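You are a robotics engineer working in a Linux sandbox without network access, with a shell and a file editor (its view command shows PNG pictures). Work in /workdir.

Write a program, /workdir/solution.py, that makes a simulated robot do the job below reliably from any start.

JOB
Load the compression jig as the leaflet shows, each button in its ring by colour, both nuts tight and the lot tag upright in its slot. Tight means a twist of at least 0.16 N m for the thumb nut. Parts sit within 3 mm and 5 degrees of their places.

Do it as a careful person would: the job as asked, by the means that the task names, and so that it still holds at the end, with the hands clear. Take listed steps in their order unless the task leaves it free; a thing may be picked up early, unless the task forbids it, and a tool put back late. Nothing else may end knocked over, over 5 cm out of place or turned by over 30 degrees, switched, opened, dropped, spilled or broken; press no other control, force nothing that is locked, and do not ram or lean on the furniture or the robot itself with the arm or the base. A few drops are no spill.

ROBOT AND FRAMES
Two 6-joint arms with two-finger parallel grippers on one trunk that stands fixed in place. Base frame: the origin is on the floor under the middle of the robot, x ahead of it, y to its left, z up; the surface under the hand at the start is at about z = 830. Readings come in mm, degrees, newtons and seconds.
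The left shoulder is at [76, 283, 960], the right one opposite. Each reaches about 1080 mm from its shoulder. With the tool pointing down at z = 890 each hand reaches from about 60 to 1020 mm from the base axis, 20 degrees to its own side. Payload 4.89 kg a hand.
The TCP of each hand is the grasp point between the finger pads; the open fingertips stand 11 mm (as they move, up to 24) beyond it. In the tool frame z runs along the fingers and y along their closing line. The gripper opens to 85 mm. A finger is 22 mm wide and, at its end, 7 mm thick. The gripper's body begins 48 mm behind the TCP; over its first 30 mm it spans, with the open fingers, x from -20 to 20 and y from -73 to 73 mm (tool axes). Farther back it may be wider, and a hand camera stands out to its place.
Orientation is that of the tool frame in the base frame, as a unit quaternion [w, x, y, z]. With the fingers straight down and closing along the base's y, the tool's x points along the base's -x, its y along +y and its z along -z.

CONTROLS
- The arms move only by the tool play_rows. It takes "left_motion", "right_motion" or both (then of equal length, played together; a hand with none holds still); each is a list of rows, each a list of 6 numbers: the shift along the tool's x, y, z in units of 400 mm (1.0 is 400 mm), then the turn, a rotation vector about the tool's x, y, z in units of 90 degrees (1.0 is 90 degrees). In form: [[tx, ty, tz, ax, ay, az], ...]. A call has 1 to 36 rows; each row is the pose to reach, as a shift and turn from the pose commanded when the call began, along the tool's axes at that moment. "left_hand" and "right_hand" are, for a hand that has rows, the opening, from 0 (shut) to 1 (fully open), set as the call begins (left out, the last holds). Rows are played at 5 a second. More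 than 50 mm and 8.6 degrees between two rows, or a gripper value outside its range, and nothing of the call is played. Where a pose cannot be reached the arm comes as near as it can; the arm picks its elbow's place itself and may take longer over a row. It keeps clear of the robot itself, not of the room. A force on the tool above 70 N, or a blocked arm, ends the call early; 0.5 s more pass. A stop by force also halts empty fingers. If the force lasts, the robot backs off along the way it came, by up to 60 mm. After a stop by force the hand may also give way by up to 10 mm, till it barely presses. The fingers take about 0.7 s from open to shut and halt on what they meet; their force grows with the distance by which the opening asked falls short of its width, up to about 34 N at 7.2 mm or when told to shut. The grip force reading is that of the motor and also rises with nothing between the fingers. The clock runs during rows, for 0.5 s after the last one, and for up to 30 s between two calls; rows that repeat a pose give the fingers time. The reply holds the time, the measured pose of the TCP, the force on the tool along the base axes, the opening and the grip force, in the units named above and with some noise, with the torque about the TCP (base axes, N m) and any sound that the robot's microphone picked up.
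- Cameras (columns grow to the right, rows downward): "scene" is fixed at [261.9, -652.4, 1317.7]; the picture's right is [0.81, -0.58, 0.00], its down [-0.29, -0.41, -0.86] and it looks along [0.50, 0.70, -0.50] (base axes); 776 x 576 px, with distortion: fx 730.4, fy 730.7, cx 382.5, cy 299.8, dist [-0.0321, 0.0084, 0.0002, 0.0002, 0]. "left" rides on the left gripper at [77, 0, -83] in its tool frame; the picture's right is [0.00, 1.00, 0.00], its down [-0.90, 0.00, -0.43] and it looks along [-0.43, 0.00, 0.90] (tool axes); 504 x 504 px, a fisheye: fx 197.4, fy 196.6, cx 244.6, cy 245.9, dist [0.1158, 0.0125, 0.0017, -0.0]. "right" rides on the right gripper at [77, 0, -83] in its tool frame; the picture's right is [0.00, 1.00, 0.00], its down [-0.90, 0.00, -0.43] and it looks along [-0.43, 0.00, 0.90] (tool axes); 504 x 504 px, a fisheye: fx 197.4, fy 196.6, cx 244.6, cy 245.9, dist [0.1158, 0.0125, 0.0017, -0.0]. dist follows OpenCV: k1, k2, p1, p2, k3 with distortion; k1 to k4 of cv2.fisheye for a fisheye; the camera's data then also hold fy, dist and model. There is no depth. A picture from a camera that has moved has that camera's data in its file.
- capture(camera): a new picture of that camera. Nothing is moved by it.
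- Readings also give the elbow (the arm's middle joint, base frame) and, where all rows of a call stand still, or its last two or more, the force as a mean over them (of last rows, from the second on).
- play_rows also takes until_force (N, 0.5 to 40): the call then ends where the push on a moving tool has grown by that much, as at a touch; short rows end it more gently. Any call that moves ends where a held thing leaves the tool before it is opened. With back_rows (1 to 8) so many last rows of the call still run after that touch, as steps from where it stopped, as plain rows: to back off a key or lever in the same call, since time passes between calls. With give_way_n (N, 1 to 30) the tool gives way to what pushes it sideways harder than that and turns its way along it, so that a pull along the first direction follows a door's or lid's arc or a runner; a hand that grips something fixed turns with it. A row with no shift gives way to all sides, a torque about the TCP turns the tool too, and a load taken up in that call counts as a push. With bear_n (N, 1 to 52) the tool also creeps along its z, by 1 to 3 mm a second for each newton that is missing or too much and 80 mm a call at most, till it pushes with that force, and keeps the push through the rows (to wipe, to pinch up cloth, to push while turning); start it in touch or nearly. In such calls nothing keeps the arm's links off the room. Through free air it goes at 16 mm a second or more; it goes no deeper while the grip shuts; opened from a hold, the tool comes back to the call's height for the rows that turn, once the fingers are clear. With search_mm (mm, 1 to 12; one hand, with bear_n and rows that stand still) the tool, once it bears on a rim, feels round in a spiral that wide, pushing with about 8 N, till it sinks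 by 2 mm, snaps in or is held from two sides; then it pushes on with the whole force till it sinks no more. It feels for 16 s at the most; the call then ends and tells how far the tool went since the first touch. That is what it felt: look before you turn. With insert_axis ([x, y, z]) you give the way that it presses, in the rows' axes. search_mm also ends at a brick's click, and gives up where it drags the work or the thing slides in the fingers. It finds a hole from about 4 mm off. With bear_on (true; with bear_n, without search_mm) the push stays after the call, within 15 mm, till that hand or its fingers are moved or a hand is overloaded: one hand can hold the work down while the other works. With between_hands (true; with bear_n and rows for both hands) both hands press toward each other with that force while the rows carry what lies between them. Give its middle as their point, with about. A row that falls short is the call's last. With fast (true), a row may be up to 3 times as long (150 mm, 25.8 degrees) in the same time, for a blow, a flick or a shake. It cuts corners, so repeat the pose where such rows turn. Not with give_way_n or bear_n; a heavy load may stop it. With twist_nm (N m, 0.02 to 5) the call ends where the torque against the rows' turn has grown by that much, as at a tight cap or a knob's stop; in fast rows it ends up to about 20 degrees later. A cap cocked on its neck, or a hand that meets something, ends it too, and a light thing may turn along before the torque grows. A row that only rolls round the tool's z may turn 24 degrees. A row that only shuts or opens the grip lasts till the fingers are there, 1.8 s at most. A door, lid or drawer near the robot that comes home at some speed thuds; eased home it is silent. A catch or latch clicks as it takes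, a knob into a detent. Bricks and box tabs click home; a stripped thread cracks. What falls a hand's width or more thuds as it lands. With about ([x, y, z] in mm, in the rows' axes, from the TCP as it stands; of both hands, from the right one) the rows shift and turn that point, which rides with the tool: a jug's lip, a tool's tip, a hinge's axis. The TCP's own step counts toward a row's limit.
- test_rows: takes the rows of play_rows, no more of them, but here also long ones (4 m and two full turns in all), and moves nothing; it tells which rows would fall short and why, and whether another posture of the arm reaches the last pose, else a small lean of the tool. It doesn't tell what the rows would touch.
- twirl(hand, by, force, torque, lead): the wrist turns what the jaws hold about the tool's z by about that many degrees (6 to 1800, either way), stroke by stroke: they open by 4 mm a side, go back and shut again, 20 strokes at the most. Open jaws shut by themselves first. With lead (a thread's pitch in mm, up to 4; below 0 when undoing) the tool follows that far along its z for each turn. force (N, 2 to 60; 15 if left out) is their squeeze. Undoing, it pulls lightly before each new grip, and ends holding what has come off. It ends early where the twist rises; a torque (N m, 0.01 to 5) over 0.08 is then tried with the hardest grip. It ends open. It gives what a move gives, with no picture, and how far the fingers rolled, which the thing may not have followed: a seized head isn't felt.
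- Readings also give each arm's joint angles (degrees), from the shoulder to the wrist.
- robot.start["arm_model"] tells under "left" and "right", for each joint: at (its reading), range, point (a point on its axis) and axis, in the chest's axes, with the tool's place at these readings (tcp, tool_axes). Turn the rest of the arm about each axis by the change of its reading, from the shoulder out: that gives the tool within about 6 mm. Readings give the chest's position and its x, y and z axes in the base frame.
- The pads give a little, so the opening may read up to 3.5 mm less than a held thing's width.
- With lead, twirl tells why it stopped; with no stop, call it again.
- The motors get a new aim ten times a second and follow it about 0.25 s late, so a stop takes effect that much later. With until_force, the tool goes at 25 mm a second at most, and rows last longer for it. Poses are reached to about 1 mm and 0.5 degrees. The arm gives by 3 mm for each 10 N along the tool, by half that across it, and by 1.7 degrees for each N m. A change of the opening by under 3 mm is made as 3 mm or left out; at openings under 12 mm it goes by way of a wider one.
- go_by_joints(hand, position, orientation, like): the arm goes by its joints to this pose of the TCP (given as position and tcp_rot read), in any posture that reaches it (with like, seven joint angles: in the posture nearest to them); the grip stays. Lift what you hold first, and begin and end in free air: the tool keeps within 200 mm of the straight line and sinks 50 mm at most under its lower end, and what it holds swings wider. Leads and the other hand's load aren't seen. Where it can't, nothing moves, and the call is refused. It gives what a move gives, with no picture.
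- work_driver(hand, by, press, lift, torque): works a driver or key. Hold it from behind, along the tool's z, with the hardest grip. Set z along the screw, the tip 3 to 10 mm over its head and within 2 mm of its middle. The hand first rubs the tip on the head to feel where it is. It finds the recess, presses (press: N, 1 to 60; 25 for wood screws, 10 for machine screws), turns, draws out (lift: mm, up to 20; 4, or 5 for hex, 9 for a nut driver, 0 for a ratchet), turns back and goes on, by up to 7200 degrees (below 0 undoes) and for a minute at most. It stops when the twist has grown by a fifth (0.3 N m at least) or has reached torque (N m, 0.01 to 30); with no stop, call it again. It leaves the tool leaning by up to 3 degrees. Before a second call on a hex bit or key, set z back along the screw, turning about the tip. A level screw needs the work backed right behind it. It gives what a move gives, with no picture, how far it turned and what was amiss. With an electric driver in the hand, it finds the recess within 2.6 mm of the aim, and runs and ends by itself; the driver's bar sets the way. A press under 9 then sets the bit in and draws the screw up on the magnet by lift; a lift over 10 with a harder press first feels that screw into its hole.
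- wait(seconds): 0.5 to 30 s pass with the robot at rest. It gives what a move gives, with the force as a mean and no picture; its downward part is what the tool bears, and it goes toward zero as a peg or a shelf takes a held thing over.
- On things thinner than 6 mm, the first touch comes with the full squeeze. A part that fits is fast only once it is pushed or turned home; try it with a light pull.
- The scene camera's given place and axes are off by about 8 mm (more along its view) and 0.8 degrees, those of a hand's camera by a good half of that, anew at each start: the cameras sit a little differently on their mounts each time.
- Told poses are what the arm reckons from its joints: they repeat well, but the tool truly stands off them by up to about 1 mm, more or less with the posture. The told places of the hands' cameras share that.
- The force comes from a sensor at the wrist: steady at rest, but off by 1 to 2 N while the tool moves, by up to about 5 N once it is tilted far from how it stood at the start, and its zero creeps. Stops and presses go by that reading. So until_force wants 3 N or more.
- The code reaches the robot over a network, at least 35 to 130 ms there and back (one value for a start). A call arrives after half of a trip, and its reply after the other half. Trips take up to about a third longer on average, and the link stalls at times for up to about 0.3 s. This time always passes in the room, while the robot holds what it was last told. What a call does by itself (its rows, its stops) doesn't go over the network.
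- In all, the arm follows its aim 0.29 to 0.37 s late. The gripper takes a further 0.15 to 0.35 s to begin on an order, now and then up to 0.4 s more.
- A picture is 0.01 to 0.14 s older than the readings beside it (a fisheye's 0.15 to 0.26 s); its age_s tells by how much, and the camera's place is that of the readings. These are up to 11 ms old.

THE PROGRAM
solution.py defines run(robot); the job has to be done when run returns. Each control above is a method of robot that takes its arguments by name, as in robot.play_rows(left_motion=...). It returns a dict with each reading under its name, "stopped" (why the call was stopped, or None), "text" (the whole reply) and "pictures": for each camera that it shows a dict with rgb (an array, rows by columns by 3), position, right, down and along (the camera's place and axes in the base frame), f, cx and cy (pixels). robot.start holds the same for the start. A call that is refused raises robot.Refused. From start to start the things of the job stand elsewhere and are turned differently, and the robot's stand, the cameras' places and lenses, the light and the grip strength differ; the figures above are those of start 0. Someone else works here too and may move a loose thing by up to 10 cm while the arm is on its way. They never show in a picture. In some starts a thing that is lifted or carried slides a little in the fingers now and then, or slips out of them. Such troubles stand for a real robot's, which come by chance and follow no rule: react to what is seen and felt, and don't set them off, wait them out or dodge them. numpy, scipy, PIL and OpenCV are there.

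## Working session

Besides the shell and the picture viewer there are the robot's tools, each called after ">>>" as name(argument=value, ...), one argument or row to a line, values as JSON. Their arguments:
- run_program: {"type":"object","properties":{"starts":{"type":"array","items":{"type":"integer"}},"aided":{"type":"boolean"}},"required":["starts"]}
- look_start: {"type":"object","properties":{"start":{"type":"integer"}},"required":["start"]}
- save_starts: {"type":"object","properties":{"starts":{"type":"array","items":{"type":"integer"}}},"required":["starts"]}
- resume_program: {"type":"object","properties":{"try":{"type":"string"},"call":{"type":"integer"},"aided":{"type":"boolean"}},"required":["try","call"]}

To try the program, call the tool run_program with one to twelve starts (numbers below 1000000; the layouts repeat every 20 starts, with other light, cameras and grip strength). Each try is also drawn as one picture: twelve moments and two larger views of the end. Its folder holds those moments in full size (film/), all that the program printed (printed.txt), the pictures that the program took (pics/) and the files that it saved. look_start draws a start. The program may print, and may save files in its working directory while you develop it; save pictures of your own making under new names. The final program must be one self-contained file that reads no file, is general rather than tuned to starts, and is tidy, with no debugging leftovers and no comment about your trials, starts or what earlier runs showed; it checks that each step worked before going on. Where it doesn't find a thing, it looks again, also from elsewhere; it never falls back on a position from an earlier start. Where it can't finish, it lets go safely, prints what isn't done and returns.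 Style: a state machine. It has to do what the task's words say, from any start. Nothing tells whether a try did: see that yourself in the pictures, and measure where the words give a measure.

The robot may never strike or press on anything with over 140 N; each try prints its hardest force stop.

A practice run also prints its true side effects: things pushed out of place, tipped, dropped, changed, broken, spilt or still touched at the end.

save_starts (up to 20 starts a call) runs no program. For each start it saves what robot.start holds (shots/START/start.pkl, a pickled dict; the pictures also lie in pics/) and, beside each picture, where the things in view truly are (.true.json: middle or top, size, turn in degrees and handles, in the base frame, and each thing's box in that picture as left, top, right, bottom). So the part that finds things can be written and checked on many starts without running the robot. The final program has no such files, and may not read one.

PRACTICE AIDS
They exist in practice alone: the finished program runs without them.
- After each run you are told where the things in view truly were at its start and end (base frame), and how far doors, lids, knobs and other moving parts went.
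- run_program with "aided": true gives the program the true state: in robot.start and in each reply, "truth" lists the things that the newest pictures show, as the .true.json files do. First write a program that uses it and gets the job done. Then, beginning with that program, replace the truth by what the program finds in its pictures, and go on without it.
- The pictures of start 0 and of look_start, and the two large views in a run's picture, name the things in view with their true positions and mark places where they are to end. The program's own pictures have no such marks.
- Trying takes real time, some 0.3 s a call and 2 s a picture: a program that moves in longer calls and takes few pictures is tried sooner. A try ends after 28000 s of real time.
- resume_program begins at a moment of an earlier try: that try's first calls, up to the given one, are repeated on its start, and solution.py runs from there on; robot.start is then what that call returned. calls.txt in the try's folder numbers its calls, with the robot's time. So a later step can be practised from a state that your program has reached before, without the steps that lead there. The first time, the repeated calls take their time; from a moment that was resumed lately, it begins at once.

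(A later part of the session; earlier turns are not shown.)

>>> run_program(
  starts=[13],
  aided=true,
)

```text
start 13: the program ran to its end; ended at 17489 s after 9110 calls; force stops 0; side effects: sj red is still touched; picture: runs/016_start13/film.png
truly, at the start (base frame, mm): compression jig middle [662.0, -82.0, 865.0], turned -163.0 degrees; steel spacer middle [506.0, 271.0, 843.0], turned 66.0 degrees; steel spacer middle [511.0, -5.0, 835.0], turned -116.0 degrees; test button middle [619.0, 144.0, 844.0], turned 120.0 degrees; test button middle [525.0, 163.0, 844.0], turned -19.0 degrees; test button middle [602.0, 291.0, 844.0], turned -103.0 degrees; platen middle [604.0, -280.0, 850.0], turned -90.0 degrees; steel spacer middle [736.0, 102.0, 835.0], turned 15.0 degrees; steel spacer middle [545.0, 341.0, 843.0], turned 134.0 degrees; test button middle [514.0, -80.0, 836.0], turned -108.0 degrees; test button middle [686.0, 36.0, 836.0], turned -89.0 degrees; test button middle [664.0, 264.0, 844.0], turned 75.0 degrees; platen middle [692.0, -280.0, 850.0], turned -90.0 degrees; lot tag middle [700.0, -405.0, 859.0], turned 0.0 degrees; thumb nut middle [577.0, -492.0, 838.0], turned -60.0 degrees; thumb nut middle [657.0, -453.0, 838.0], turned 58.0 degrees
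truly, at the end (base frame, mm): compression jig middle [662.0, -82.0, 865.0], turned -163.0 degrees; steel spacer middle [599.0, -100.0, 873.0], turned 53.0 degrees; steel spacer middle [598.0, -101.0, 853.0], turned -148.0 degrees; platen middle [663.0, -82.0, 864.0], turned 17.0 degrees; steel spacer middle [726.0, -63.0, 873.0], turned 149.0 degrees; test button middle [430.0, -400.0, 1061.0], turned -158.0 degrees; test button middle [686.0, 36.0, 836.0], turned -89.0 degrees; test button middle [664.0, 264.0, 844.0], turned 75.0 degrees; platen middle [692.0, -280.0, 850.0], turned -90.0 degrees; lot tag middle [700.0, -405.0, 859.0], turned 0.0 degrees; thumb nut middle [577.0, -492.0, 838.0], turned -60.0 degrees; thumb nut middle [657.0, -453.0, 838.0], turned 58.0 degrees; parts board middle [579.0, 229.0, 834.0], turned -103.0 degrees; parts board middle [640.0, -305.0, 840.0], turned -90.0 degrees
spacer at -66 mm, 0 mm over the base: no hand can take the part where it lies
spacer at -66 mm, 0 mm over the base: no hand can take the part where it lies
spacer at -66 mm, 0 mm over the base: no hand can take the part where it lies
spacer at -66 mm, 0 mm over the base: the part is no longer where it was
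spacer at -66 mm, 20 mm over the base: no hand can take the part where it lies
spacer at -66 mm, 20 mm over the base: no hand can take the part where it lies
red button at -36 mm, 20 mm over the base: no hand can take the part where it lies
red button at -36 mm, 20 mm over the base: there is no room to lay the part down
red button at -36 mm, 20 mm over the base: there is no room to lay the part down
red button at -36 mm, 20 mm over the base: there is no room to lay the part down
red button at -36 mm, 20 mm over the base: there is no room to lay the part down
red button at -36 mm, 20 mm over the base: there is no room to lay the part down
red button at -36 mm, 20 mm over the base: there is no room to lay the part down
red button at -36 mm, 20 mm over the base: there is no room to lay the part down
Not done: red button at -36 mm, 20 mm over the base
Not done: yellow button at +0 mm, 20 mm over the base
Not done: green button at +36 mm, 20 mm over the base
Not done: platen at +0 mm, 33 mm over the base
Not done: thumb nut at -66 mm, 41 mm over the base
Not done: thumb nut at +66 mm, 41 mm over the base
Not done: lot tag at -62 mm, 0 mm over the base
```

```bash
cd /workdir/runs/016_start13; du -sh .; grep -v "^   [0-9]" trace.txt | grep -v "locate ->" | head -120 | cut -c1-150; grep "^==" trace.txt | awk '{print $2,$3,$4,$5,$6}' | uniq -c | sort -rn | head -5
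```

```text
658M	.
== SURVEY [None] view 0 cpu 0
  jig [661.9 -81.6 848. ] -163.23
  stock platen  [ 604.1 -279.6  850.8] tilt 0 yaw -90.1 s 0.96
  stock platen  [ 692.1 -279.5  849.5] tilt 0 yaw 90.0 s 0.93
  stock spacer  [965.5 255.4 840.6] tilt 45 yaw 0.0 s 0.88
  stock spacer  [ 313.4 -429.7  841.5] tilt 55 yaw -0.1 s 0.86
  stock button yellow [686.1  36.1 836.2] tilt 0 yaw -0.0 s 0.85
  stock spacer  [312.9 325.  841.2] tilt 54 yaw -0.0 s 0.84
  stock thumb nut  [ 577.  -491.2  840.6] tilt 0 yaw -0.0 s 0.83
  stock thumb nut  [ 656.9 -452.9  840.5] tilt 1 yaw -0.1 s 0.83
  stock button white [618.7 143.  843.6] tilt 0 yaw -0.0 s 0.81
  stock button red [514.  -79.7 836.3] tilt 0 yaw 0.0 s 0.81
  stock spacer  [ 325.3 -451.1  840.9] tilt 57 yaw -0.1 s 0.80
  stock spacer  [ 312.8 -133.9  841.1] tilt 55 yaw 0.1 s 0.79
  stock spacer  [325.7 342.5 841.7] tilt 57 yaw 8.6 s 0.79
  stock button white [524.4 162.7 843.8] tilt 0 yaw -0.0 s 0.78
  stock spacer  [312.4 -83.  840.7] tilt 55 yaw 0.1 s 0.78
  stock spacer  [312.3 -12.4 841.1] tilt 55 yaw 0.0 s 0.77
  stock spacer  [312.1  19.3 840.9] tilt 55 yaw -0.0 s 0.77
  stock spacer  [544.6 340.8 842.1] tilt 0 yaw -0.0 s 0.77
  stock spacer  [312.4 -44.9 841.1] tilt 55 yaw -0.0 s 0.76
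  stock spacer  [ 312.8 -111.8  841.1] tilt 55 yaw 0.1 s 0.76
  stock button blue [601.4 290.2 843.7] tilt 0 yaw -0.0 s 0.75
  stock spacer  [736.3 102.1 834.6] tilt 0 yaw -0.0 s 0.75
  stock spacer  [510.4  -5.2 834.4] tilt 0 yaw -0.0 s 0.73
  stock spacer  [ 884.3 -415.6  843.7] tilt 54 yaw 9.1 s 0.73
  stock lot tag  [ 700.4 -404.8  872.2] tilt 0 yaw 0.2 s 0.72
  stock spacer  [ 859.6 -115.8  844.8] tilt 57 yaw -1.4 s 0.72
  stock spacer  [953.3 223.1 840. ] tilt 47 yaw -0.1 s 0.71
  stock spacer  [506.3 271.  842.3] tilt 0 yaw -0.0 s 0.69
  stock spacer  [807.6  -4.8 842.5] tilt 67 yaw 1.8 s 0.68
  stock spacer  [312.3  38.5 841. ] tilt 55 yaw -0.1 s 0.66
  stock button yellow [ 917.8 -384.2  845.6] tilt 49 yaw 0.1 s 0.65
  stock button yellow [ 919.2 -412.6  845.7] tilt 49 yaw 0.1 s 0.65
  stock button green [663.4 264.5 844.3] tilt 0 yaw 0.0 s 0.64
  stock button yellow [ 920.8 -437.8  845.5] tilt 49 yaw 0.1 s 0.64
  stock spacer  [ 912.  -117.2  839.5] tilt 51 yaw -0.4 s 0.56
  stock spacer  [ 933.  -287.8  844.9] tilt 46 yaw -8.8 s 0.54
  stock button white [ 268.1 -114.7  845. ] tilt 49 yaw 0.0 s 0.54
  stock button white [266.9  96.3 844.9] tilt 49 yaw 0.0 s 0.52
  stock spacer  [293.1   8.9 839.1] tilt 52 yaw -0.4 s 0.51
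== NEXT [None] view 26 cpu 49
== FIND [spacer at -66 mm, 0 mm over the base] view 26 cpu 49
!! SETBACK no hand can take the part where it lies
  part None
== RECOVER [spacer at -66 mm, 0 mm over the base] view 26 cpu 49
== FIND [spacer at -66 mm, 0 mm over the base] view 26 cpu 49
!! SETBACK no hand can take the part where it lies
  part None
== RECOVER [spacer at -66 mm, 0 mm over the base] view 26 cpu 49
== FIND [spacer at -66 mm, 0 mm over the base] view 26 cpu 49
!! SETBACK no hand can take the part where it lies
  part None
== RECOVER [spacer at -66 mm, 0 mm over the base] view 26 cpu 49
== FIND [spacer at -66 mm, 0 mm over the base] view 26 cpu 49
  part None
== FIND [spacer at -66 mm, 0 mm over the base] view 28 cpu 50
  part None
== FIND [spacer at -66 mm, 0 mm over the base] view 30 cpu 50
  part None
== FIND [spacer at -66 mm, 0 mm over the base] view 32 cpu 50
  part None
== FIND [spacer at -66 mm, 0 mm over the base] view 34 cpu 51
  part None
== FIND [spacer at -66 mm, 0 mm over the base] view 36 cpu 51
  part None
== FIND [spacer at -66 mm, 0 mm over the base] view 38 cpu 51
  part None
== FIND [spacer at -66 mm, 0 mm over the base] view 40 cpu 52
  part None
== FIND [spacer at -66 mm, 0 mm over the base] view 42 cpu 52
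  part spacer  [544.4 341.1 842.3] tilt 0 yaw -0.0 s 0.80
== PICK [spacer at -66 mm, 0 mm over the base] view 44 cpu 53
!! SETBACK the part is no longer where it was
  part spacer  [544.4 341.1 842.3] tilt 0 yaw -0.0 s 0.80
== RECOVER [spacer at -66 mm, 0 mm over the base] view 45 cpu 53
== FIND [spacer at -66 mm, 0 mm over the base] view 45 cpu 53
  part None
== FIND [spacer at -66 mm, 0 mm over the base] view 47 cpu 53
  part None
== FIND [spacer at -66 mm, 0 mm over the base] view 49 cpu 54
  part spacer  [736.1 101.8 834.4] tilt 0 yaw 0.0 s 0.76
== PICK [spacer at -66 mm, 0 mm over the base] view 51 cpu 54
    locate_held -> spacer  [737.  101.2 858. ] tilt 5 yaw -60.1 s 0.55
  part spacer  [736.6 101.5 833.4] tilt 7 yaw 0.2 s 0.75
  held [-0.3  0.1 17.4] tilt 0.3
== CARRY [spacer at -66 mm, 0 mm over the base] view 53 cpu 54
    locate_held -> spacer  [726.4 -62.5 918.2] tilt 1 yaw 16.8 s 0.83
  held [-0.6  0.  17.4] tilt 0.4
== FIT [spacer at -66 mm, 0 mm over the base] view 54 cpu 54
== CHECK [spacer at -66 mm, 0 mm over the base] view 54 cpu 54
== NEXT [spacer at -66 mm, 0 mm over the base] view 56 cpu 54
== FIND [spacer at +66 mm, 0 mm over the base] view 56 cpu 54
  part spacer  [510.3  -5.  834.4] tilt 0 yaw 0.0 s 0.87
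== PICK [spacer at +66 mm, 0 mm over the base] view 58 cpu 55
    locate_held -> spacer  [510.   -5.  859.1] tilt 3 yaw 49.9 s 0.67
  part spacer  [510.3  -5.1 834.3] tilt 0 yaw 0.0 s 0.84
  held [ 0.2  0.2 15.6] tilt 0.1
== CARRY [spacer at +66 mm, 0 mm over the base] view 60 cpu 55
    locate_held -> spacer  [ 599.6 -100.4  918.6] tilt 4 yaw 17.0 s 0.69
  held [-0.5  0.4 15.5] tilt 0.5
== FIT [spacer at +66 mm, 0 mm over the base] view 61 cpu 55
== CHECK [spacer at +66 mm, 0 mm over the base] view 61 cpu 55
== NEXT [spacer at +66 mm, 0 mm over the base] view 63 cpu 55
== FIND [pink button at -36 mm, 0 mm over the base] view 63 cpu 55
  part spacer  [510.3  -5.1 834.3] tilt 0 yaw 0.0 s 0.84
== SEARCH [pink button at -36 mm, 0 mm over the base] view 63 cpu 55
  jig [661.9 -81.6 848. ] -163.23
  stock platen  [ 604.1 -279.6  850.8] tilt 0 yaw -90.1 s 0.96
  stock platen  [ 692.1 -279.5  849.5] tilt 0 yaw 90.0 s 0.93
  stock thumb nut  [ 577.  -491.2  840.6] tilt 0 yaw -0.0 s 0.83
  stock thumb nut  [ 656.9 -452.9  840.5] tilt 1 yaw -0.1 s 0.83
  stock button blue [601.4 290.2 843.7] tilt 0 yaw -0.0 s 0.75
  stock spacer  [ 884.3 -415.6  843.7] tilt 54 yaw 9.1 s 0.73
  stock lot tag  [ 700.4 -404.8  872.2] tilt 0 yaw 0.2 s 0.72
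  stock spacer  [ 859.6 -115.8  844.8] tilt 57 yaw -1.4 s 0.72
  stock spacer  [807.6  -4.8 842.5] tilt 67 yaw 1.8 s 0.68
  stock spacer  [312.3  38.5 841. ] tilt 55 yaw -0.1 s 0.66
  stock button yellow [ 917.8 -384.2  845.6] tilt 49 yaw 0.1 s 0.65
  stock button yellow [ 919.2 -412.6  845.7] tilt 49 yaw 0.1 s 0.65
     16 FIND [spacer at +66 mm,
      9 FIND [spacer at -66 mm,
      7 FIND [spacer at -66 mm,
      3 FIND [spacer at -66 mm,
      1 SURVEY [None] view 0 cpu
```

```bash
cd /workdir && ls && ls dev dev/src runs && wc -l dev/src/*.py && cat dev/hook.py && cat dev/build.sh
```

```text
dev
pics
runs
shots
solution.py
start0
dev:
a.png
base.py
build.sh
chk.py
col.pkl
collect1.py
data.py
exp1.py
exp2.py
g1.py
g2.py
hook.py
leaf0.png
m0.png
m1.png
m2.png
m3.png
m4.png
s1.py
s2.py
sol.py
src
t1.py
t10.py
t11.py
t12.py
t13.py
t2.py
t3.py
t4.py
t5.py
t6.py
t7.py
t8.py
t9.py
v0.py

dev/src:
a_geometry.py
b_models.py
c_vision.py
d_find.py
e_round.py
f_bench.py
g_hand.py
h_job.py

runs:
002_start0
003_start0
004_start0
005_start12
005_start15
006_start1
006_start10
006_start14
006_start16
006_start17
006_start2
006_start20
006_start4
006_start6
006_start7
007_start20
008_start20
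009_start13
010_start13
011_start13
012_start13
013_start13
014_start13
015_start13
016_start13
  110 dev/src/a_geometry.py
  123 dev/src/b_models.py
  224 dev/src/c_vision.py
  100 dev/src/d_find.py
  144 dev/src/e_round.py
  113 dev/src/f_bench.py
  131 dev/src/g_hand.py
  376 dev/src/h_job.py
 1321 total


# ===== dev hooks =====
import pickle as _pk, time as _tm, traceback as _tb
np.set_printoptions(precision=1,suppress=True,linewidth=200)
_LOG=[]; _F=open('trace.txt','w'); _S={'state':'','job':None,'truth':None}
def _p(*a): print(*a,file=_F,flush=True)
class _Robot:
    def __init__(s,r): s.r=r; s.start=r.start; s.Refused=r.Refused; s.n=0
    def __getattr__(s,name):
        def call(**k):
            out=getattr(s.r,name)(**k); s.n+=1
            if name=='capture': _S['pic']=out['pictures'][k['camera']]; _S['truth']=out.get('truth')
            else:
                h=k.get('hand') or ('left' if 'left_motion' in k else 'right'); st=out['stopped'] or ''
                _p('   %d %s %s'%(s.n,name[:5],h[0]),np.array(out[h+'_position']),'w',out[h+'_grip_width'],'F',np.array(out[h+'_contact_force']),{a:b for a,b in k.items() if a in('bear_n','search_mm','until_force')} or '',out.get('fingers rolled',''),'TOUCH' if 'as was asked' in st else st[:200])
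            return out
        return call
_look=Hand.look
def _look2(self):
    v=_look(self); j=_S['job']; v.n=len(_LOG)
    _LOG.append(dict(hand=self.name,pic={k:x for k,x in _S['pic'].items() if k!='rgb'},p=self.pose.p,opening=self.opening,state=_S['state'],step=j.steps.index(j.step) if j.step else -1,truth=_S['truth'],call=j.robot.n,
        held=None if j.held is None else (j.held.p.copy(),j.held.R.copy()),kind=j.part and j.part.kind.name))
    return v
Hand.look=_look2
def _f(s): return 'None' if s is None else '%s %s %s tilt %.0f yaw %.1f s %.2f'%(s.kind.name,s.colour or '',s.middle,s.pose.tilt,s.pose.yaw,s.score)
def _wrap(name):
    f=getattr(Job,name)
    def g(self):
        _S['state']=name; _p('== %s [%s] view %d cpu %.0f'%(name.upper(),self.step,len(_LOG),_tm.process_time()))
        try: return f(self)
        except Setback as e: _p('!! SETBACK',e); raise
        finally:
            if name in('survey','search'):
                if self.bench.jig: _p('  jig',self.bench.jig.p,'%.2f'%self.bench.jig.yaw)
                for s in self.bench.stock: _p('  stock',_f(s))
            if name in('find','pick'): _p('  part',_f(self.part))
            if name in('pick','carry') and self.held is not None: _p('  held',self.held.p,'tilt %.1f'%self.held.tilt)
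    setattr(Job,name,g)
for _s in State:
    if _s is not State.DONE: _wrap(_s.name.lower())
def _trace(name):
    f=globals()[name]
    def g(*a,**k):
        r=f(*a,**k)
        if _S['state'] not in('survey','search'): _p('    %s ->'%name,_f(r))
        return r
    globals()[name]=g
for _n in('locate','locate_held'): _trace(_n)
def run(robot):
    j=Job(_Robot(robot)); _S['job']=j
    try: j.run()
    finally:
        _p('END cpu %.0f'%_tm.process_time())
        _pk.dump(dict(log=_LOG,eyes={h.name:[(m.p,m.R) for m in(h.eye.told_mount,h.eye.mount)] for h in j.hands},jig=j.bench.jig and (j.bench.jig.p,j.bench.jig.R)),open('log.pkl','wb'))
#!/bin/bash
# build.sh -> solution.py with dev hooks; build.sh final -> without
cd /workdir/dev; cat src/*.py > sol.py
if [ "$1" = final ]; then cp sol.py ../solution.py; else cat sol.py hook.py > ../solution.py; fi
python -m pyflakes sol.py 2>/dev/null || python -c "import sol"
```

```bash
cd /workdir && cat dev/src/a_geometry.py dev/src/b_models.py
```

```text
"""Load the compression jig as its leaflet shows.

The program is a state machine (see Job). It surveys the bench with the hand
cameras, calibrates them on the engraved rings, and then takes each step of the
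leaflet through FIND, PICK, CARRY, FIT and CHECK. Lengths are in mm and angles
in degrees, in the robot's base frame unless said otherwise.
"""
import functools
import itertools
from collections import Counter
from dataclasses import dataclass, field
from enum import Enum, auto

import cv2
import numpy as np
from scipy.spatial.transform import Rotation

# Heights of the surfaces.
BENCH = 830.0
TRAY = BENCH + 8.0
BASE_TOP = BENCH + 18.0
SLOT_TOP = BENCH + 30.0
POST_TOP = BENCH + 71.0

# The jig, in its own frame: x along the rings, the slot at the (-x, -y) corner.
RING_PITCH = 36.0
RING_RADIUS = 15.85
POST_X = 66.0
SLOT_XY = (-62.0, -46.0)
THREAD_PITCH = 1.25
NUT_TORQUE = 0.28  # N m; tight is 0.16 or more

UP = np.array([0.0, 0.0, 1.0])


# ---------------------------------------------------------------- geometry

def unit(v):
    return v / (np.linalg.norm(v, axis=-1, keepdims=True) + 1e-12)


def turn(vector):
    """Rotation matrix of a rotation vector in degrees."""
    return Rotation.from_rotvec(np.asarray(vector, float), degrees=True).as_matrix()


def wrap(angle, period=360.0):
    return (angle + period / 2) % period - period / 2


def heading(angle):
    return np.array([np.cos(np.radians(angle)), np.sin(np.radians(angle)), 0.0])


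def gap(a, b):
    """Distance of two points as seen from above."""
    return float(np.hypot(a[0] - b[0], a[1] - b[1]))


class Pose:
    """A rigid frame: rotation R and origin p."""

    def __init__(self, p=(0, 0, 0), R=np.eye(3)):
        self.p = np.array(p, float)
        self.R = np.array(R, float)

    @staticmethod
    def level(x, y, z, yaw=0.0):
        return Pose((x, y, z), turn(UP * yaw))

    @staticmethod
    def downward(x, y, z, yaw=0.0):
        """The tool pointing down; at yaw 0 its camera is on the robot's side."""
        return Pose((x, y, z), turn(UP * yaw) @ np.diag([-1.0, 1.0, -1.0]))

    def __matmul__(self, other):
        return Pose(self.R @ other.p + self.p, self.R @ other.R)

    def inverse(self):
        return Pose(-self.R.T @ self.p, self.R.T)

    def apply(self, points):
        return np.asarray(points, float) @ self.R.T + self.p

    def local(self, points):
        return (np.asarray(points, float) - self.p) @ self.R

    def shifted(self, by):
        return Pose(self.p + by, self.R)

    def at_height(self, z):
        return Pose((self.p[0], self.p[1], z), self.R)

    def nudged(self, twist):
        """Shifted by twist[:3] and turned about its own origin by twist[3:]."""
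        return Pose(self.p + twist[:3], turn(twist[3:]) @ self.R)

    def twist_to(self, other):
        rotation = Rotation.from_matrix(other.R @ self.R.T)
        return np.r_[other.p - self.p, rotation.as_rotvec(degrees=True)]

    @property
    def yaw(self):
        return float(np.degrees(np.arctan2(-self.R[0, 1], self.R[1, 1])))

    @property
    def tilt(self):
        return float(np.degrees(np.arccos(min(1.0, abs(self.R[2, 2])))))


# ------------------------------------------------------------- part models

class Outline:
    """Points on a part's visible edges, in a frame at the middle of its top.

    A point with a non-zero facing shows only to a camera on that side. Line
    points lie on a thin dark line, all others on a step of colour.
    """

    def __init__(self, points, tangents, line=False, weight=1.0, facing=0.0):
        self.points = np.asarray(points, float)
        self.tangents = np.broadcast_to(tangents, self.points.shape)
        self.facing = np.broadcast_to(facing, self.points.shape)
        self.line = np.broadcast_to(line, len(self.points))
        self.weight = np.broadcast_to(weight, len(self.points))

    def __add__(self, other):
        names = ("points", "tangents", "line", "weight", "facing")
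        return Outline(*(np.concatenate([getattr(self, n), getattr(other, n)]) for n in names))


def circle(radius, count, x=0.0, z=0.0, one_sided=False, **style):
    angles = (np.arange(count) + 0.5) * 2 * np.pi / count
    outward = np.c_[np.cos(angles), np.sin(angles), np.zeros(count)]
    return Outline(radius * outward + (x, 0, z), np.cross(UP, outward),
                   facing=outward * one_sided, **style)


def polyline(corners, spacing, **style):
    points, tangents = [], []
    corners = np.asarray(corners, float)
    for a, b in zip(corners[:-1], corners[1:]):
        count = max(1, round(np.linalg.norm(b - a) / spacing))
        points.append(a + (np.arange(count)[:, None] + 0.5) / count * (b - a))
        tangents.append(np.tile(unit(b - a), (count, 1)))
    return Outline(np.concatenate(points), np.concatenate(tangents), **style)


def rectangle(half_x, half_y, spacing, middle=(0, 0, 0), **style):
    signs = np.array([(-1, -1, 0), (1, -1, 0), (1, 1, 0), (-1, 1, 0), (-1, -1, 0)])
    return polyline(signs * (half_x, half_y, 0) + middle, spacing, **style)


@dataclass(frozen=True)
class Kind:
    """A kind of part. The fingers close on its width, down to a depth under its top.

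    The rim is how far down from the top it has that width.
    """
    name: str
    length: float
    width: float
    height: float
    rim: float
    depth: float = 0.0
    bore: float = 0.0
    outline: Outline = field(default=None, compare=False)

    @property
    def round(self):
        return self.length == self.width


def round_kind(name, diameter, height, rim, depth, bevel, bore=0.0):
    outline = (circle(diameter / 2 - bevel, 40)
               + circle(diameter / 2 - 0.3, 40, z=0.3 - rim, one_sided=True, weight=0.4))
    if bore:
        outline += circle(bore / 2, 24)
    return Kind(name, diameter, diameter, height, rim, depth, bore, outline)


def tag_edges(side):
    """The tag's contour as seen from one side of it."""
    top = polyline([(-17, -side, 0), (17, -side, 0)], 1.5, facing=(0, 5 * side, 0.5))
    ends = [polyline([(x, 0, -2), (x, 0, -26)], 2, facing=(0, side, 0)) for x in (-18.4, 18.4)]
    return top + ends[0] + ends[1]


RINGS = (circle(RING_RADIUS, 40, x=-RING_PITCH, line=True) + circle(RING_RADIUS, 40, line=True)
         + circle(RING_RADIUS, 40, x=RING_PITCH, line=True))
BASE_EDGE = rectangle(89.2, 54.3, 5, weight=0.25)
SLOT_EDGE = rectangle(18.8, 3.2, 3, (*SLOT_XY, SLOT_TOP - BASE_TOP), weight=0.25)
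PLATEN_EDGE = (rectangle(79.5, 24.6, 5, weight=0.25)
               + circle(5.0, 16, x=-POST_X, weight=0.5) + circle(5.0, 16, x=POST_X, weight=0.5))

JIG = Kind("jig", 180, 110, 18, rim=18, outline=RINGS + BASE_EDGE)
PLATEN = Kind("platen", 160, 50, 8, rim=8, depth=11, outline=RINGS + PLATEN_EDGE)
SPACER = round_kind("spacer", 20, 9.4, rim=9.4, depth=8, bevel=0.3, bore=9.3)
BUTTON = round_kind("button", 29, 12.5, rim=12.5, depth=11, bevel=0.25)
NUT = round_kind("thumb nut", 30, 16, rim=10.5, depth=11.5, bevel=0.8, bore=8.1)
TAG = Kind("lot tag", 36, 2, 42, rim=15, depth=15, outline=tag_edges(1) + tag_edges(-1))


@dataclass(eq=False)
class Step:
    """A step of the leaflet: a part, and its seat's place and floor on the jig."""
    kind: Kind
    x: float
    y: float
    floor: float
    colour: str = None

    @property
    def seat(self):
        return Pose.level(self.x, self.y, self.floor + self.kind.height - BASE_TOP)

    def __str__(self):
        name = f"{self.colour} {self.kind.name}" if self.colour else self.kind.name
        return f"{name} at {self.x:+.0f} mm, {self.floor - BASE_TOP:.0f} mm over the base"


def leaflet():
    """The steps in their order; the colours run from the slot's end."""
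    steps, floor = [], BASE_TOP
    for colours in (("pink", "white", "blue"), ("red", "yellow", "green")):
        steps += [Step(SPACER, x, 0, floor) for x in (-POST_X, POST_X)]
        steps += [Step(BUTTON, RING_PITCH * (i - 1), 0, floor, colour) for i, colour in enumerate(colours)]
        steps.append(Step(PLATEN, 0, 0, floor + BUTTON.height))
        floor += BUTTON.height + PLATEN.height
    steps += [Step(NUT, x, 0, floor) for x in (-POST_X, POST_X)]
    return steps + [Step(TAG, *SLOT_XY, BASE_TOP)]
```

```bash
cd /workdir && cat dev/src/c_vision.py dev/src/d_find.py
```

```text
# ---------------------------------------------------------------- pictures

def finger_reach(opening):
    """How far the fingertips stand beyond the TCP at this opening."""
    return float(np.interp(opening, (0, 8, 20, 27, 36, 45, 60, 85),
                           (23.6, 24.0, 23.9, 23.5, 22.7, 21.4, 18.4, 10.5)))


def told_camera(picture):
    axes = np.array([picture["right"], picture["down"], picture["along"]], float).T
    return Pose(picture["position"], Rotation.from_matrix(axes).as_matrix())


def sample(image, pixels, mode=cv2.INTER_LINEAR):
    """The image's values at pixels, an array of shape (rows, columns, 2)."""
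    return cv2.remap(image, pixels.astype(np.float32), None, mode, borderMode=cv2.BORDER_REPLICATE)


def edge_field(image, softness):
    """Edge directions as doubled angles, of length near 1 on any clear edge."""
    smooth = cv2.GaussianBlur(image, (0, 0), 0.7)
    gx = cv2.Sobel(smooth, cv2.CV_32F, 1, 0) / 8
    gy = cv2.Sobel(smooth, cv2.CV_32F, 0, 1) / 8
    doubled = np.dstack([(gx * gx - gy * gy).mean(2), 2 * (gx * gy).mean(2)])
    size = np.linalg.norm(doubled, axis=2, keepdims=True) + 1e-6
    return doubled / size * np.sqrt(size) / (np.sqrt(size) + softness)


class Eye:
    """A hand camera: where it is told to sit on the tool, and where it does."""

    def __init__(self, tool, picture):
        self.told_mount = tool.inverse() @ told_camera(picture)
        self.mount = self.told_mount
        self.calibrated = False


class View:
    """One picture of a hand camera."""

    def __init__(self, eye, picture, position, opening):
        self.eye = eye
        self.opening = opening
        self.tool = Pose(position, told_camera(picture).R @ eye.told_mount.R.T)
        self.image = np.asarray(picture["rgb"], np.float32)
        self.focal = np.array([picture["f"], picture["fy"]], float)
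        self.centre = np.array([picture["cx"], picture["cy"]], float)
        self.lens = np.r_[np.asarray(picture["dist"], float)[::-1], 1.0]
        self.covers = []

    def edges(self):
        return edge_field(self.image, 4.0)

    @property
    def camera(self):
        return self.tool @ self.eye.mount

    def project(self, points):
        q = self.camera.local(points)
        radius = np.hypot(q[..., 0], q[..., 1]) + 1e-9
        angle = np.arctan2(radius, q[..., 2])
        scale = angle * np.polyval(self.lens, angle ** 2) / radius
        return q[..., :2] * scale[..., None] * self.focal + self.centre

    def cover(self, pose, kind):
        """Note a part whose top hides what lies under it."""
        self.covers.append((pose, kind.length / 2 + 3, kind.width / 2 + 3))

    def shows(self, points):
        """Which points are in the picture, clear of the gripper and the covers."""
        points = np.asarray(points, float)
        seen = unit(self.camera.local(points))[..., 2] > np.cos(np.radians(63))
        eye = self.eye.mount.p
        ray = self.tool.local(points) - eye
        run = np.maximum(-ray[..., 0], 1e-6)
        front = eye + ray * np.minimum((eye[0] - 13) / run, 1)[..., None]
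        back = eye + ray * np.minimum((eye[0] + 12) / run, 1)[..., None]
        free = (front[..., 0] > 13.01) | (front[..., 2] > finger_reach(self.opening) + 2)
        between = (np.maximum(abs(front[..., 1]), abs(back[..., 1])) < self.opening / 2 - 0.5)
        seen &= free | (between & (front[..., 2] > -22))
        for pose, half_x, half_y in self.covers:
            eye, q = pose.local(self.camera.p), pose.local(points)
            hit = eye + (q - eye) * (eye[2] / (eye[2] - q[..., 2]))[..., None]
            seen &= (q[..., 2] > -1) | (abs(hit[..., 0]) > half_x) | (abs(hit[..., 1]) > half_y)
        return seen

    def colours(self, points):
        return sample(self.image, self.project(points)[None])[0]

    def plan(self, grid):
        """The picture as seen from straight above, on a grid of level points."""
        return sample(self.image, self.project(grid), cv2.INTER_CUBIC)

    def draw(self, outline, pose):
        """The outline's visible points: their indices, pixels and normals."""
        points = pose.apply(outline.points)
        facing = ((outline.facing @ pose.R.T) * unit(self.camera.p - points)).sum(1)
        index = np.flatnonzero(self.shows(points) & (facing >= 0.2 * outline.facing.any(1)))
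        pixels = self.project(points[index])
        along = unit(self.project(points[index] + 0.1 * outline.tangents[index] @ pose.R.T) - pixels)
        return index, pixels, np.c_[along[:, 1], -along[:, 0]]

    def match(self, outline, pose, shifts):
        """How well the outline lies on edges, for each of these shifts of its pose."""
        index, pixels, normals = self.draw(outline, pose)
        if len(index) < 12:
            return np.zeros(len(shifts))
        moved = self.project(pose.p + shifts) - self.project(pose.p)
        field = sample(self.edges, moved[:, None] + pixels)
        doubled = np.c_[normals[:, 0] ** 2 - normals[:, 1] ** 2, 2 * normals[:, 0] * normals[:, 1]]
        weight = outline.weight[index]
        return np.einsum("spk,pk->s", field, doubled * weight[:, None]) / weight.sum()

    def trace(self, outline, pose, reach):
        """Find the edge within reach pixels of each visible point of the outline."""
        index, pixels, normals = self.draw(outline, pose)
        if not len(index):
            return Marks(self, index, pixels, normals, np.zeros(0))
        offsets = np.arange(-reach - 1.75, reach + 1.76, 0.25)
        across = pixels[:, None] + offsets[None, :, None] * normals[:, None]
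        aside = 0.7 * np.c_[-normals[:, 1], normals[:, 0]][:, None]
        profile = sum(sample(self.image, across + k * aside, cv2.INTER_CUBIC) for k in (-1, 0, 1)) / 3
        grey = profile.mean(2)
        before, after = grey[:, :-12], grey[:, 12:]
        dip = (before + after) / 2 - grey[:, 6:-6] - 0.3 * abs(before - after)
        step = np.sqrt(((profile[:, 9:-3] - profile[:, 3:-9]) ** 2).mean(2))
        response = np.where(outline.line[index, None], dip, step)
        offsets = offsets[6:-6]
        peak = (response[:, 1:-1] >= response[:, :-2]) & (response[:, 1:-1] >= response[:, 2:])
        nearness = 1 / (1 + (offsets[1:-1] / reach) ** 2)
        best = (response[:, 1:-1] * peak * nearness).argmax(1)
        rows = np.arange(len(index))
        a, b, c = (response[rows, best + k] for k in range(3))
        offset = offsets[best + 1] + 0.25 * np.clip((a - c) / (2 * (a - 2 * b + c) - 1e-9), -1, 1)
        strength = np.where(peak[rows, best] & (b > 4), b / (abs(b) + 10), 0.0)
        return Marks(self, index, pixels + offset[:, None] * normals, normals, strength)


@dataclass
class Marks:
    """Where one view shows the edges of an outline."""
    view: View
    index: np.ndarray
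    pixels: np.ndarray
    normals: np.ndarray
    strength: np.ndarray

    def misses(self, points):
        return ((self.view.project(points) - self.pixels) * self.normals).sum(1)


LOOSE = 50.0
LEVEL_PLAY = np.array([LOOSE, LOOSE, 0.01, 0.01, 0.01, LOOSE])
EDGE_NOISE = 0.4


def align(views, outline, pose, play, reaches=(3, 2, 1.5, 1.5), prior=None, eye=None):
    """Move the pose until the outline lies on the edges in all views.

    play is how far each of its six freedoms may stray from the prior pose.
    With an eye, that camera's mount is adjusted along with it.
    """
    prior = prior or pose
    for reach in reaches:
        traced = [view.trace(outline, pose, reach) for view in views]
        for _ in range(3):
            stiffness = np.r_[1 / np.asarray(play, float) ** 2, np.full(6, 1e12)]
            strayed = np.r_[prior.twist_to(pose), np.zeros(6)]
            if eye:
                stiffness[6:] = 1 / np.array([8, 8, 8, 0.8, 0.8, 0.8]) ** 2
                strayed[6:] = eye.told_mount.twist_to(eye.mount)
            matrix, pull = np.diag(stiffness), -stiffness * strayed
            for marks in traced:
                points = pose.apply(outline.points[marks.index])
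                miss = marks.misses(points)
                slope = np.stack([marks.misses(points + 0.01 * e) - miss for e in np.eye(3)], 1) / 0.01
                spin = np.radians(np.cross(points - pose.p, slope))
                swing = np.radians(np.cross(points - marks.view.camera.p, slope))
                axes = marks.view.tool.R
                jacobian = np.hstack([slope, spin, -slope @ axes, -swing @ axes])
                weight = marks.strength * outline.weight[marks.index] / EDGE_NOISE ** 2
                weight = weight / (1 + (miss / (0.3 * reach)) ** 2)
                matrix += jacobian.T @ (jacobian * weight[:, None])
                pull -= jacobian.T @ (miss * weight)
            change = np.linalg.solve(matrix, pull)
            pose = pose.nudged(change[:6])
            if eye:
                eye.mount = eye.mount.nudged(change[6:])
    return pose


def support(views, outline, pose, within=0.8):
    """The share of the outline's visible points that lie on an edge."""
    found = visible = 0.0
    for view in views:
        marks = view.trace(outline, pose, 2)
        close = abs(marks.misses(pose.apply(outline.points[marks.index]))) < within
        found += outline.weight[marks.index] @ (close & (marks.strength > 0))
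        visible += outline.weight[marks.index].sum()
    return found / max(visible, 0.15 * outline.weight.sum() * len(views), 1e-9)


def level_grid(middle, half_x, half_y, z, spacing=1.0):
    """Points on a level plane; x grows along the columns, y along the rows."""
    x, y = np.meshgrid(middle[0] + np.arange(-half_x, half_x + 0.01, spacing),
                       middle[1] + np.arange(-half_y, half_y + 0.01, spacing))
    return np.dstack([x, y, np.full_like(x, z)])


def peaks(response, least, apart):
    """Rows and columns of the local maxima, the highest first."""
    top = cv2.dilate(response, np.ones((2 * apart + 1, 2 * apart + 1), np.uint8))
    places = np.argwhere((response >= top) & (response > least))
    return places[np.argsort(-response[places[:, 0], places[:, 1]])]


def annulus(radius, blur):
    """A ring-shaped kernel of sum 1, and the angle of each of its cells."""
    y, x = np.mgrid[-20:21, -20:21]
    ring = np.exp(-0.5 * ((np.hypot(x, y) - radius) / blur) ** 2)
    return (ring / ring.sum()).astype(np.float32), np.arctan2(y, x).astype(np.float32)


# ---------------------------------------------------------- finding things

@dataclass(eq=False)
class Sighting:
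    """A part as it was seen, and how well its outline fitted. Only a button has a colour."""
    kind: Kind
    pose: Pose
    score: float
    colour: str = None

    @property
    def middle(self):
        """The middle of what the fingers close on."""
        return self.pose.apply((0, 0, -self.kind.rim / 2))

    def overlaps(self, point, margin=0.0):
        x, y, _ = self.pose.local((*point[:2], self.pose.p[2]))
        return abs(x) < self.kind.length / 2 + margin and abs(y) < self.kind.width / 2 + margin


def distinct(sightings, apart):
    """The best of the sightings at each place."""
    ranked = sorted(sightings, key=lambda sighting: -sighting.score)
    return [a for i, a in enumerate(ranked) if all(gap(a.middle, b.middle) > apart for b in ranked[:i])]


def ring_rows(view, near=None):
    """Level poses at the middle of each row of three engraved rings, the clearest first."""
    kernel = annulus(RING_RADIUS, 0.9)[0] - annulus(RING_RADIUS - 4, 1.5)[0]
    rows = []
    for z in BASE_TOP + np.array([3, -8, 14, 25]):
        grid = level_grid(view.camera.p, 260, 300, z) if near is None else level_grid(near, 95, 95, z)
        grey = view.plan(grid).mean(2)
        dip = cv2.GaussianBlur(grey, (0, 0), 2.5) - cv2.GaussianBlur(grey, (0, 0), 0.8)
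        dip = np.tanh(dip / 3) * view.shows(grid)
        response = cv2.filter2D(dip.astype(np.float32), -1, kernel)
        places = tuple(peaks(response, 0.22, 8)[:40].T)
        rings, clarity = grid[places], response[places]
        for m, middle in enumerate(rings):
            around = np.flatnonzero(abs(np.linalg.norm(rings - middle, axis=1) - RING_PITCH) < 3)
            for a, b in itertools.combinations(around, 2):
                if gap((rings[a] + rings[b]) / 2, middle) < 1.6:
                    along = rings[b] - rings[a]
                    pose = Pose.level(*rings[[a, b, m]].mean(0), np.degrees(np.arctan2(along[1], along[0])))
                    rows.append(Sighting(PLATEN, pose, clarity[[a, b, m]].min()))
    return [row.pose for row in distinct(rows, 25)]


def face_slot(view, pose):
    """The jig's pose, turned half round if that brings the slot onto the dark block."""
    block = level_grid(SLOT_XY, 18, 4, 6, 2).reshape(-1, 3)
    options = (pose, pose @ Pose.level(0, 0, 0, 180))
    if not all(view.shows(option.apply(block)).all() for option in options):
        return None
    shade = [np.median(view.colours(option.apply(block))) for option in options]
    return options[int(np.argmin(shade))] if min(shade) < 0.75 * max(shade) else None


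def ringed_parts(view):
    """The jig and the platens that a view shows."""
    found = []
    for row in ring_rows(view):
        pose = align([view], RINGS, row, (LOOSE, LOOSE, 10, 0.01, 0.01, LOOSE), (2, 1.5))
        options = []
        for kind, edge in ((JIG, BASE_EDGE), (PLATEN, PLATEN_EDGE)):
            fitted = align([view], kind.outline, pose, (LOOSE, LOOSE, 10, 0.5, 0.5, LOOSE), (2, 1.5))
            options.append((min(support([view], edge, fitted), support([view], RINGS, fitted)), kind, fitted))
        certainty, kind, pose = max(options, key=lambda option: option[0])
        if kind is JIG:
            pose = face_slot(view, pose)
        if pose and certainty > 0.5 and abs(pose.p[2] - BASE_TOP) < 30:
            found.append(Sighting(kind, pose, certainty))
    return found


def calibrate(views, kind, pose):
    """Fit a hand camera's mount to its views of a ringed part; gives the part's pose."""
    eye = views[0].eye
    eye.mount = eye.told_mount
    matched = []
    for view in views:
        rows = [row for row in ring_rows(view, pose.p) if gap(row.p, pose.p) < 25]
        if rows:
            row = Pose.level(*rows[0].p, pose.yaw + wrap(rows[0].yaw - pose.yaw, 180))
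            matched.append((view, align([view], RINGS, row, (LOOSE, LOOSE, 10, 0.01, 0.01, LOOSE))))
    if len(matched) < 3:
        return None

    # Each view alone puts the part elsewhere; a shift of the camera explains that.
    matrix = np.vstack([np.hstack([np.eye(3)[:, :2], -view.tool.R]) for view, _ in matched])
    target = np.concatenate([seen.p - UP * pose.p[2] for _, seen in matched])
    x, y, *shift = np.linalg.lstsq(matrix, target, rcond=None)[0]
    eye.mount = eye.mount.shifted(shift)
    pose = Pose.level(x, y, pose.p[2], np.median([seen.yaw - pose.yaw for _, seen in matched]) + pose.yaw)
    pose = align(views, RINGS, pose, LEVEL_PLAY, (3, 2), eye=eye)
    pose = align(views, kind.outline, pose, LEVEL_PLAY, (2, 1.5, 1.5), eye=eye)
    eye.calibrated = support(views, RINGS, pose, within=0.5) > 0.6
    return pose if eye.calibrated else None
```

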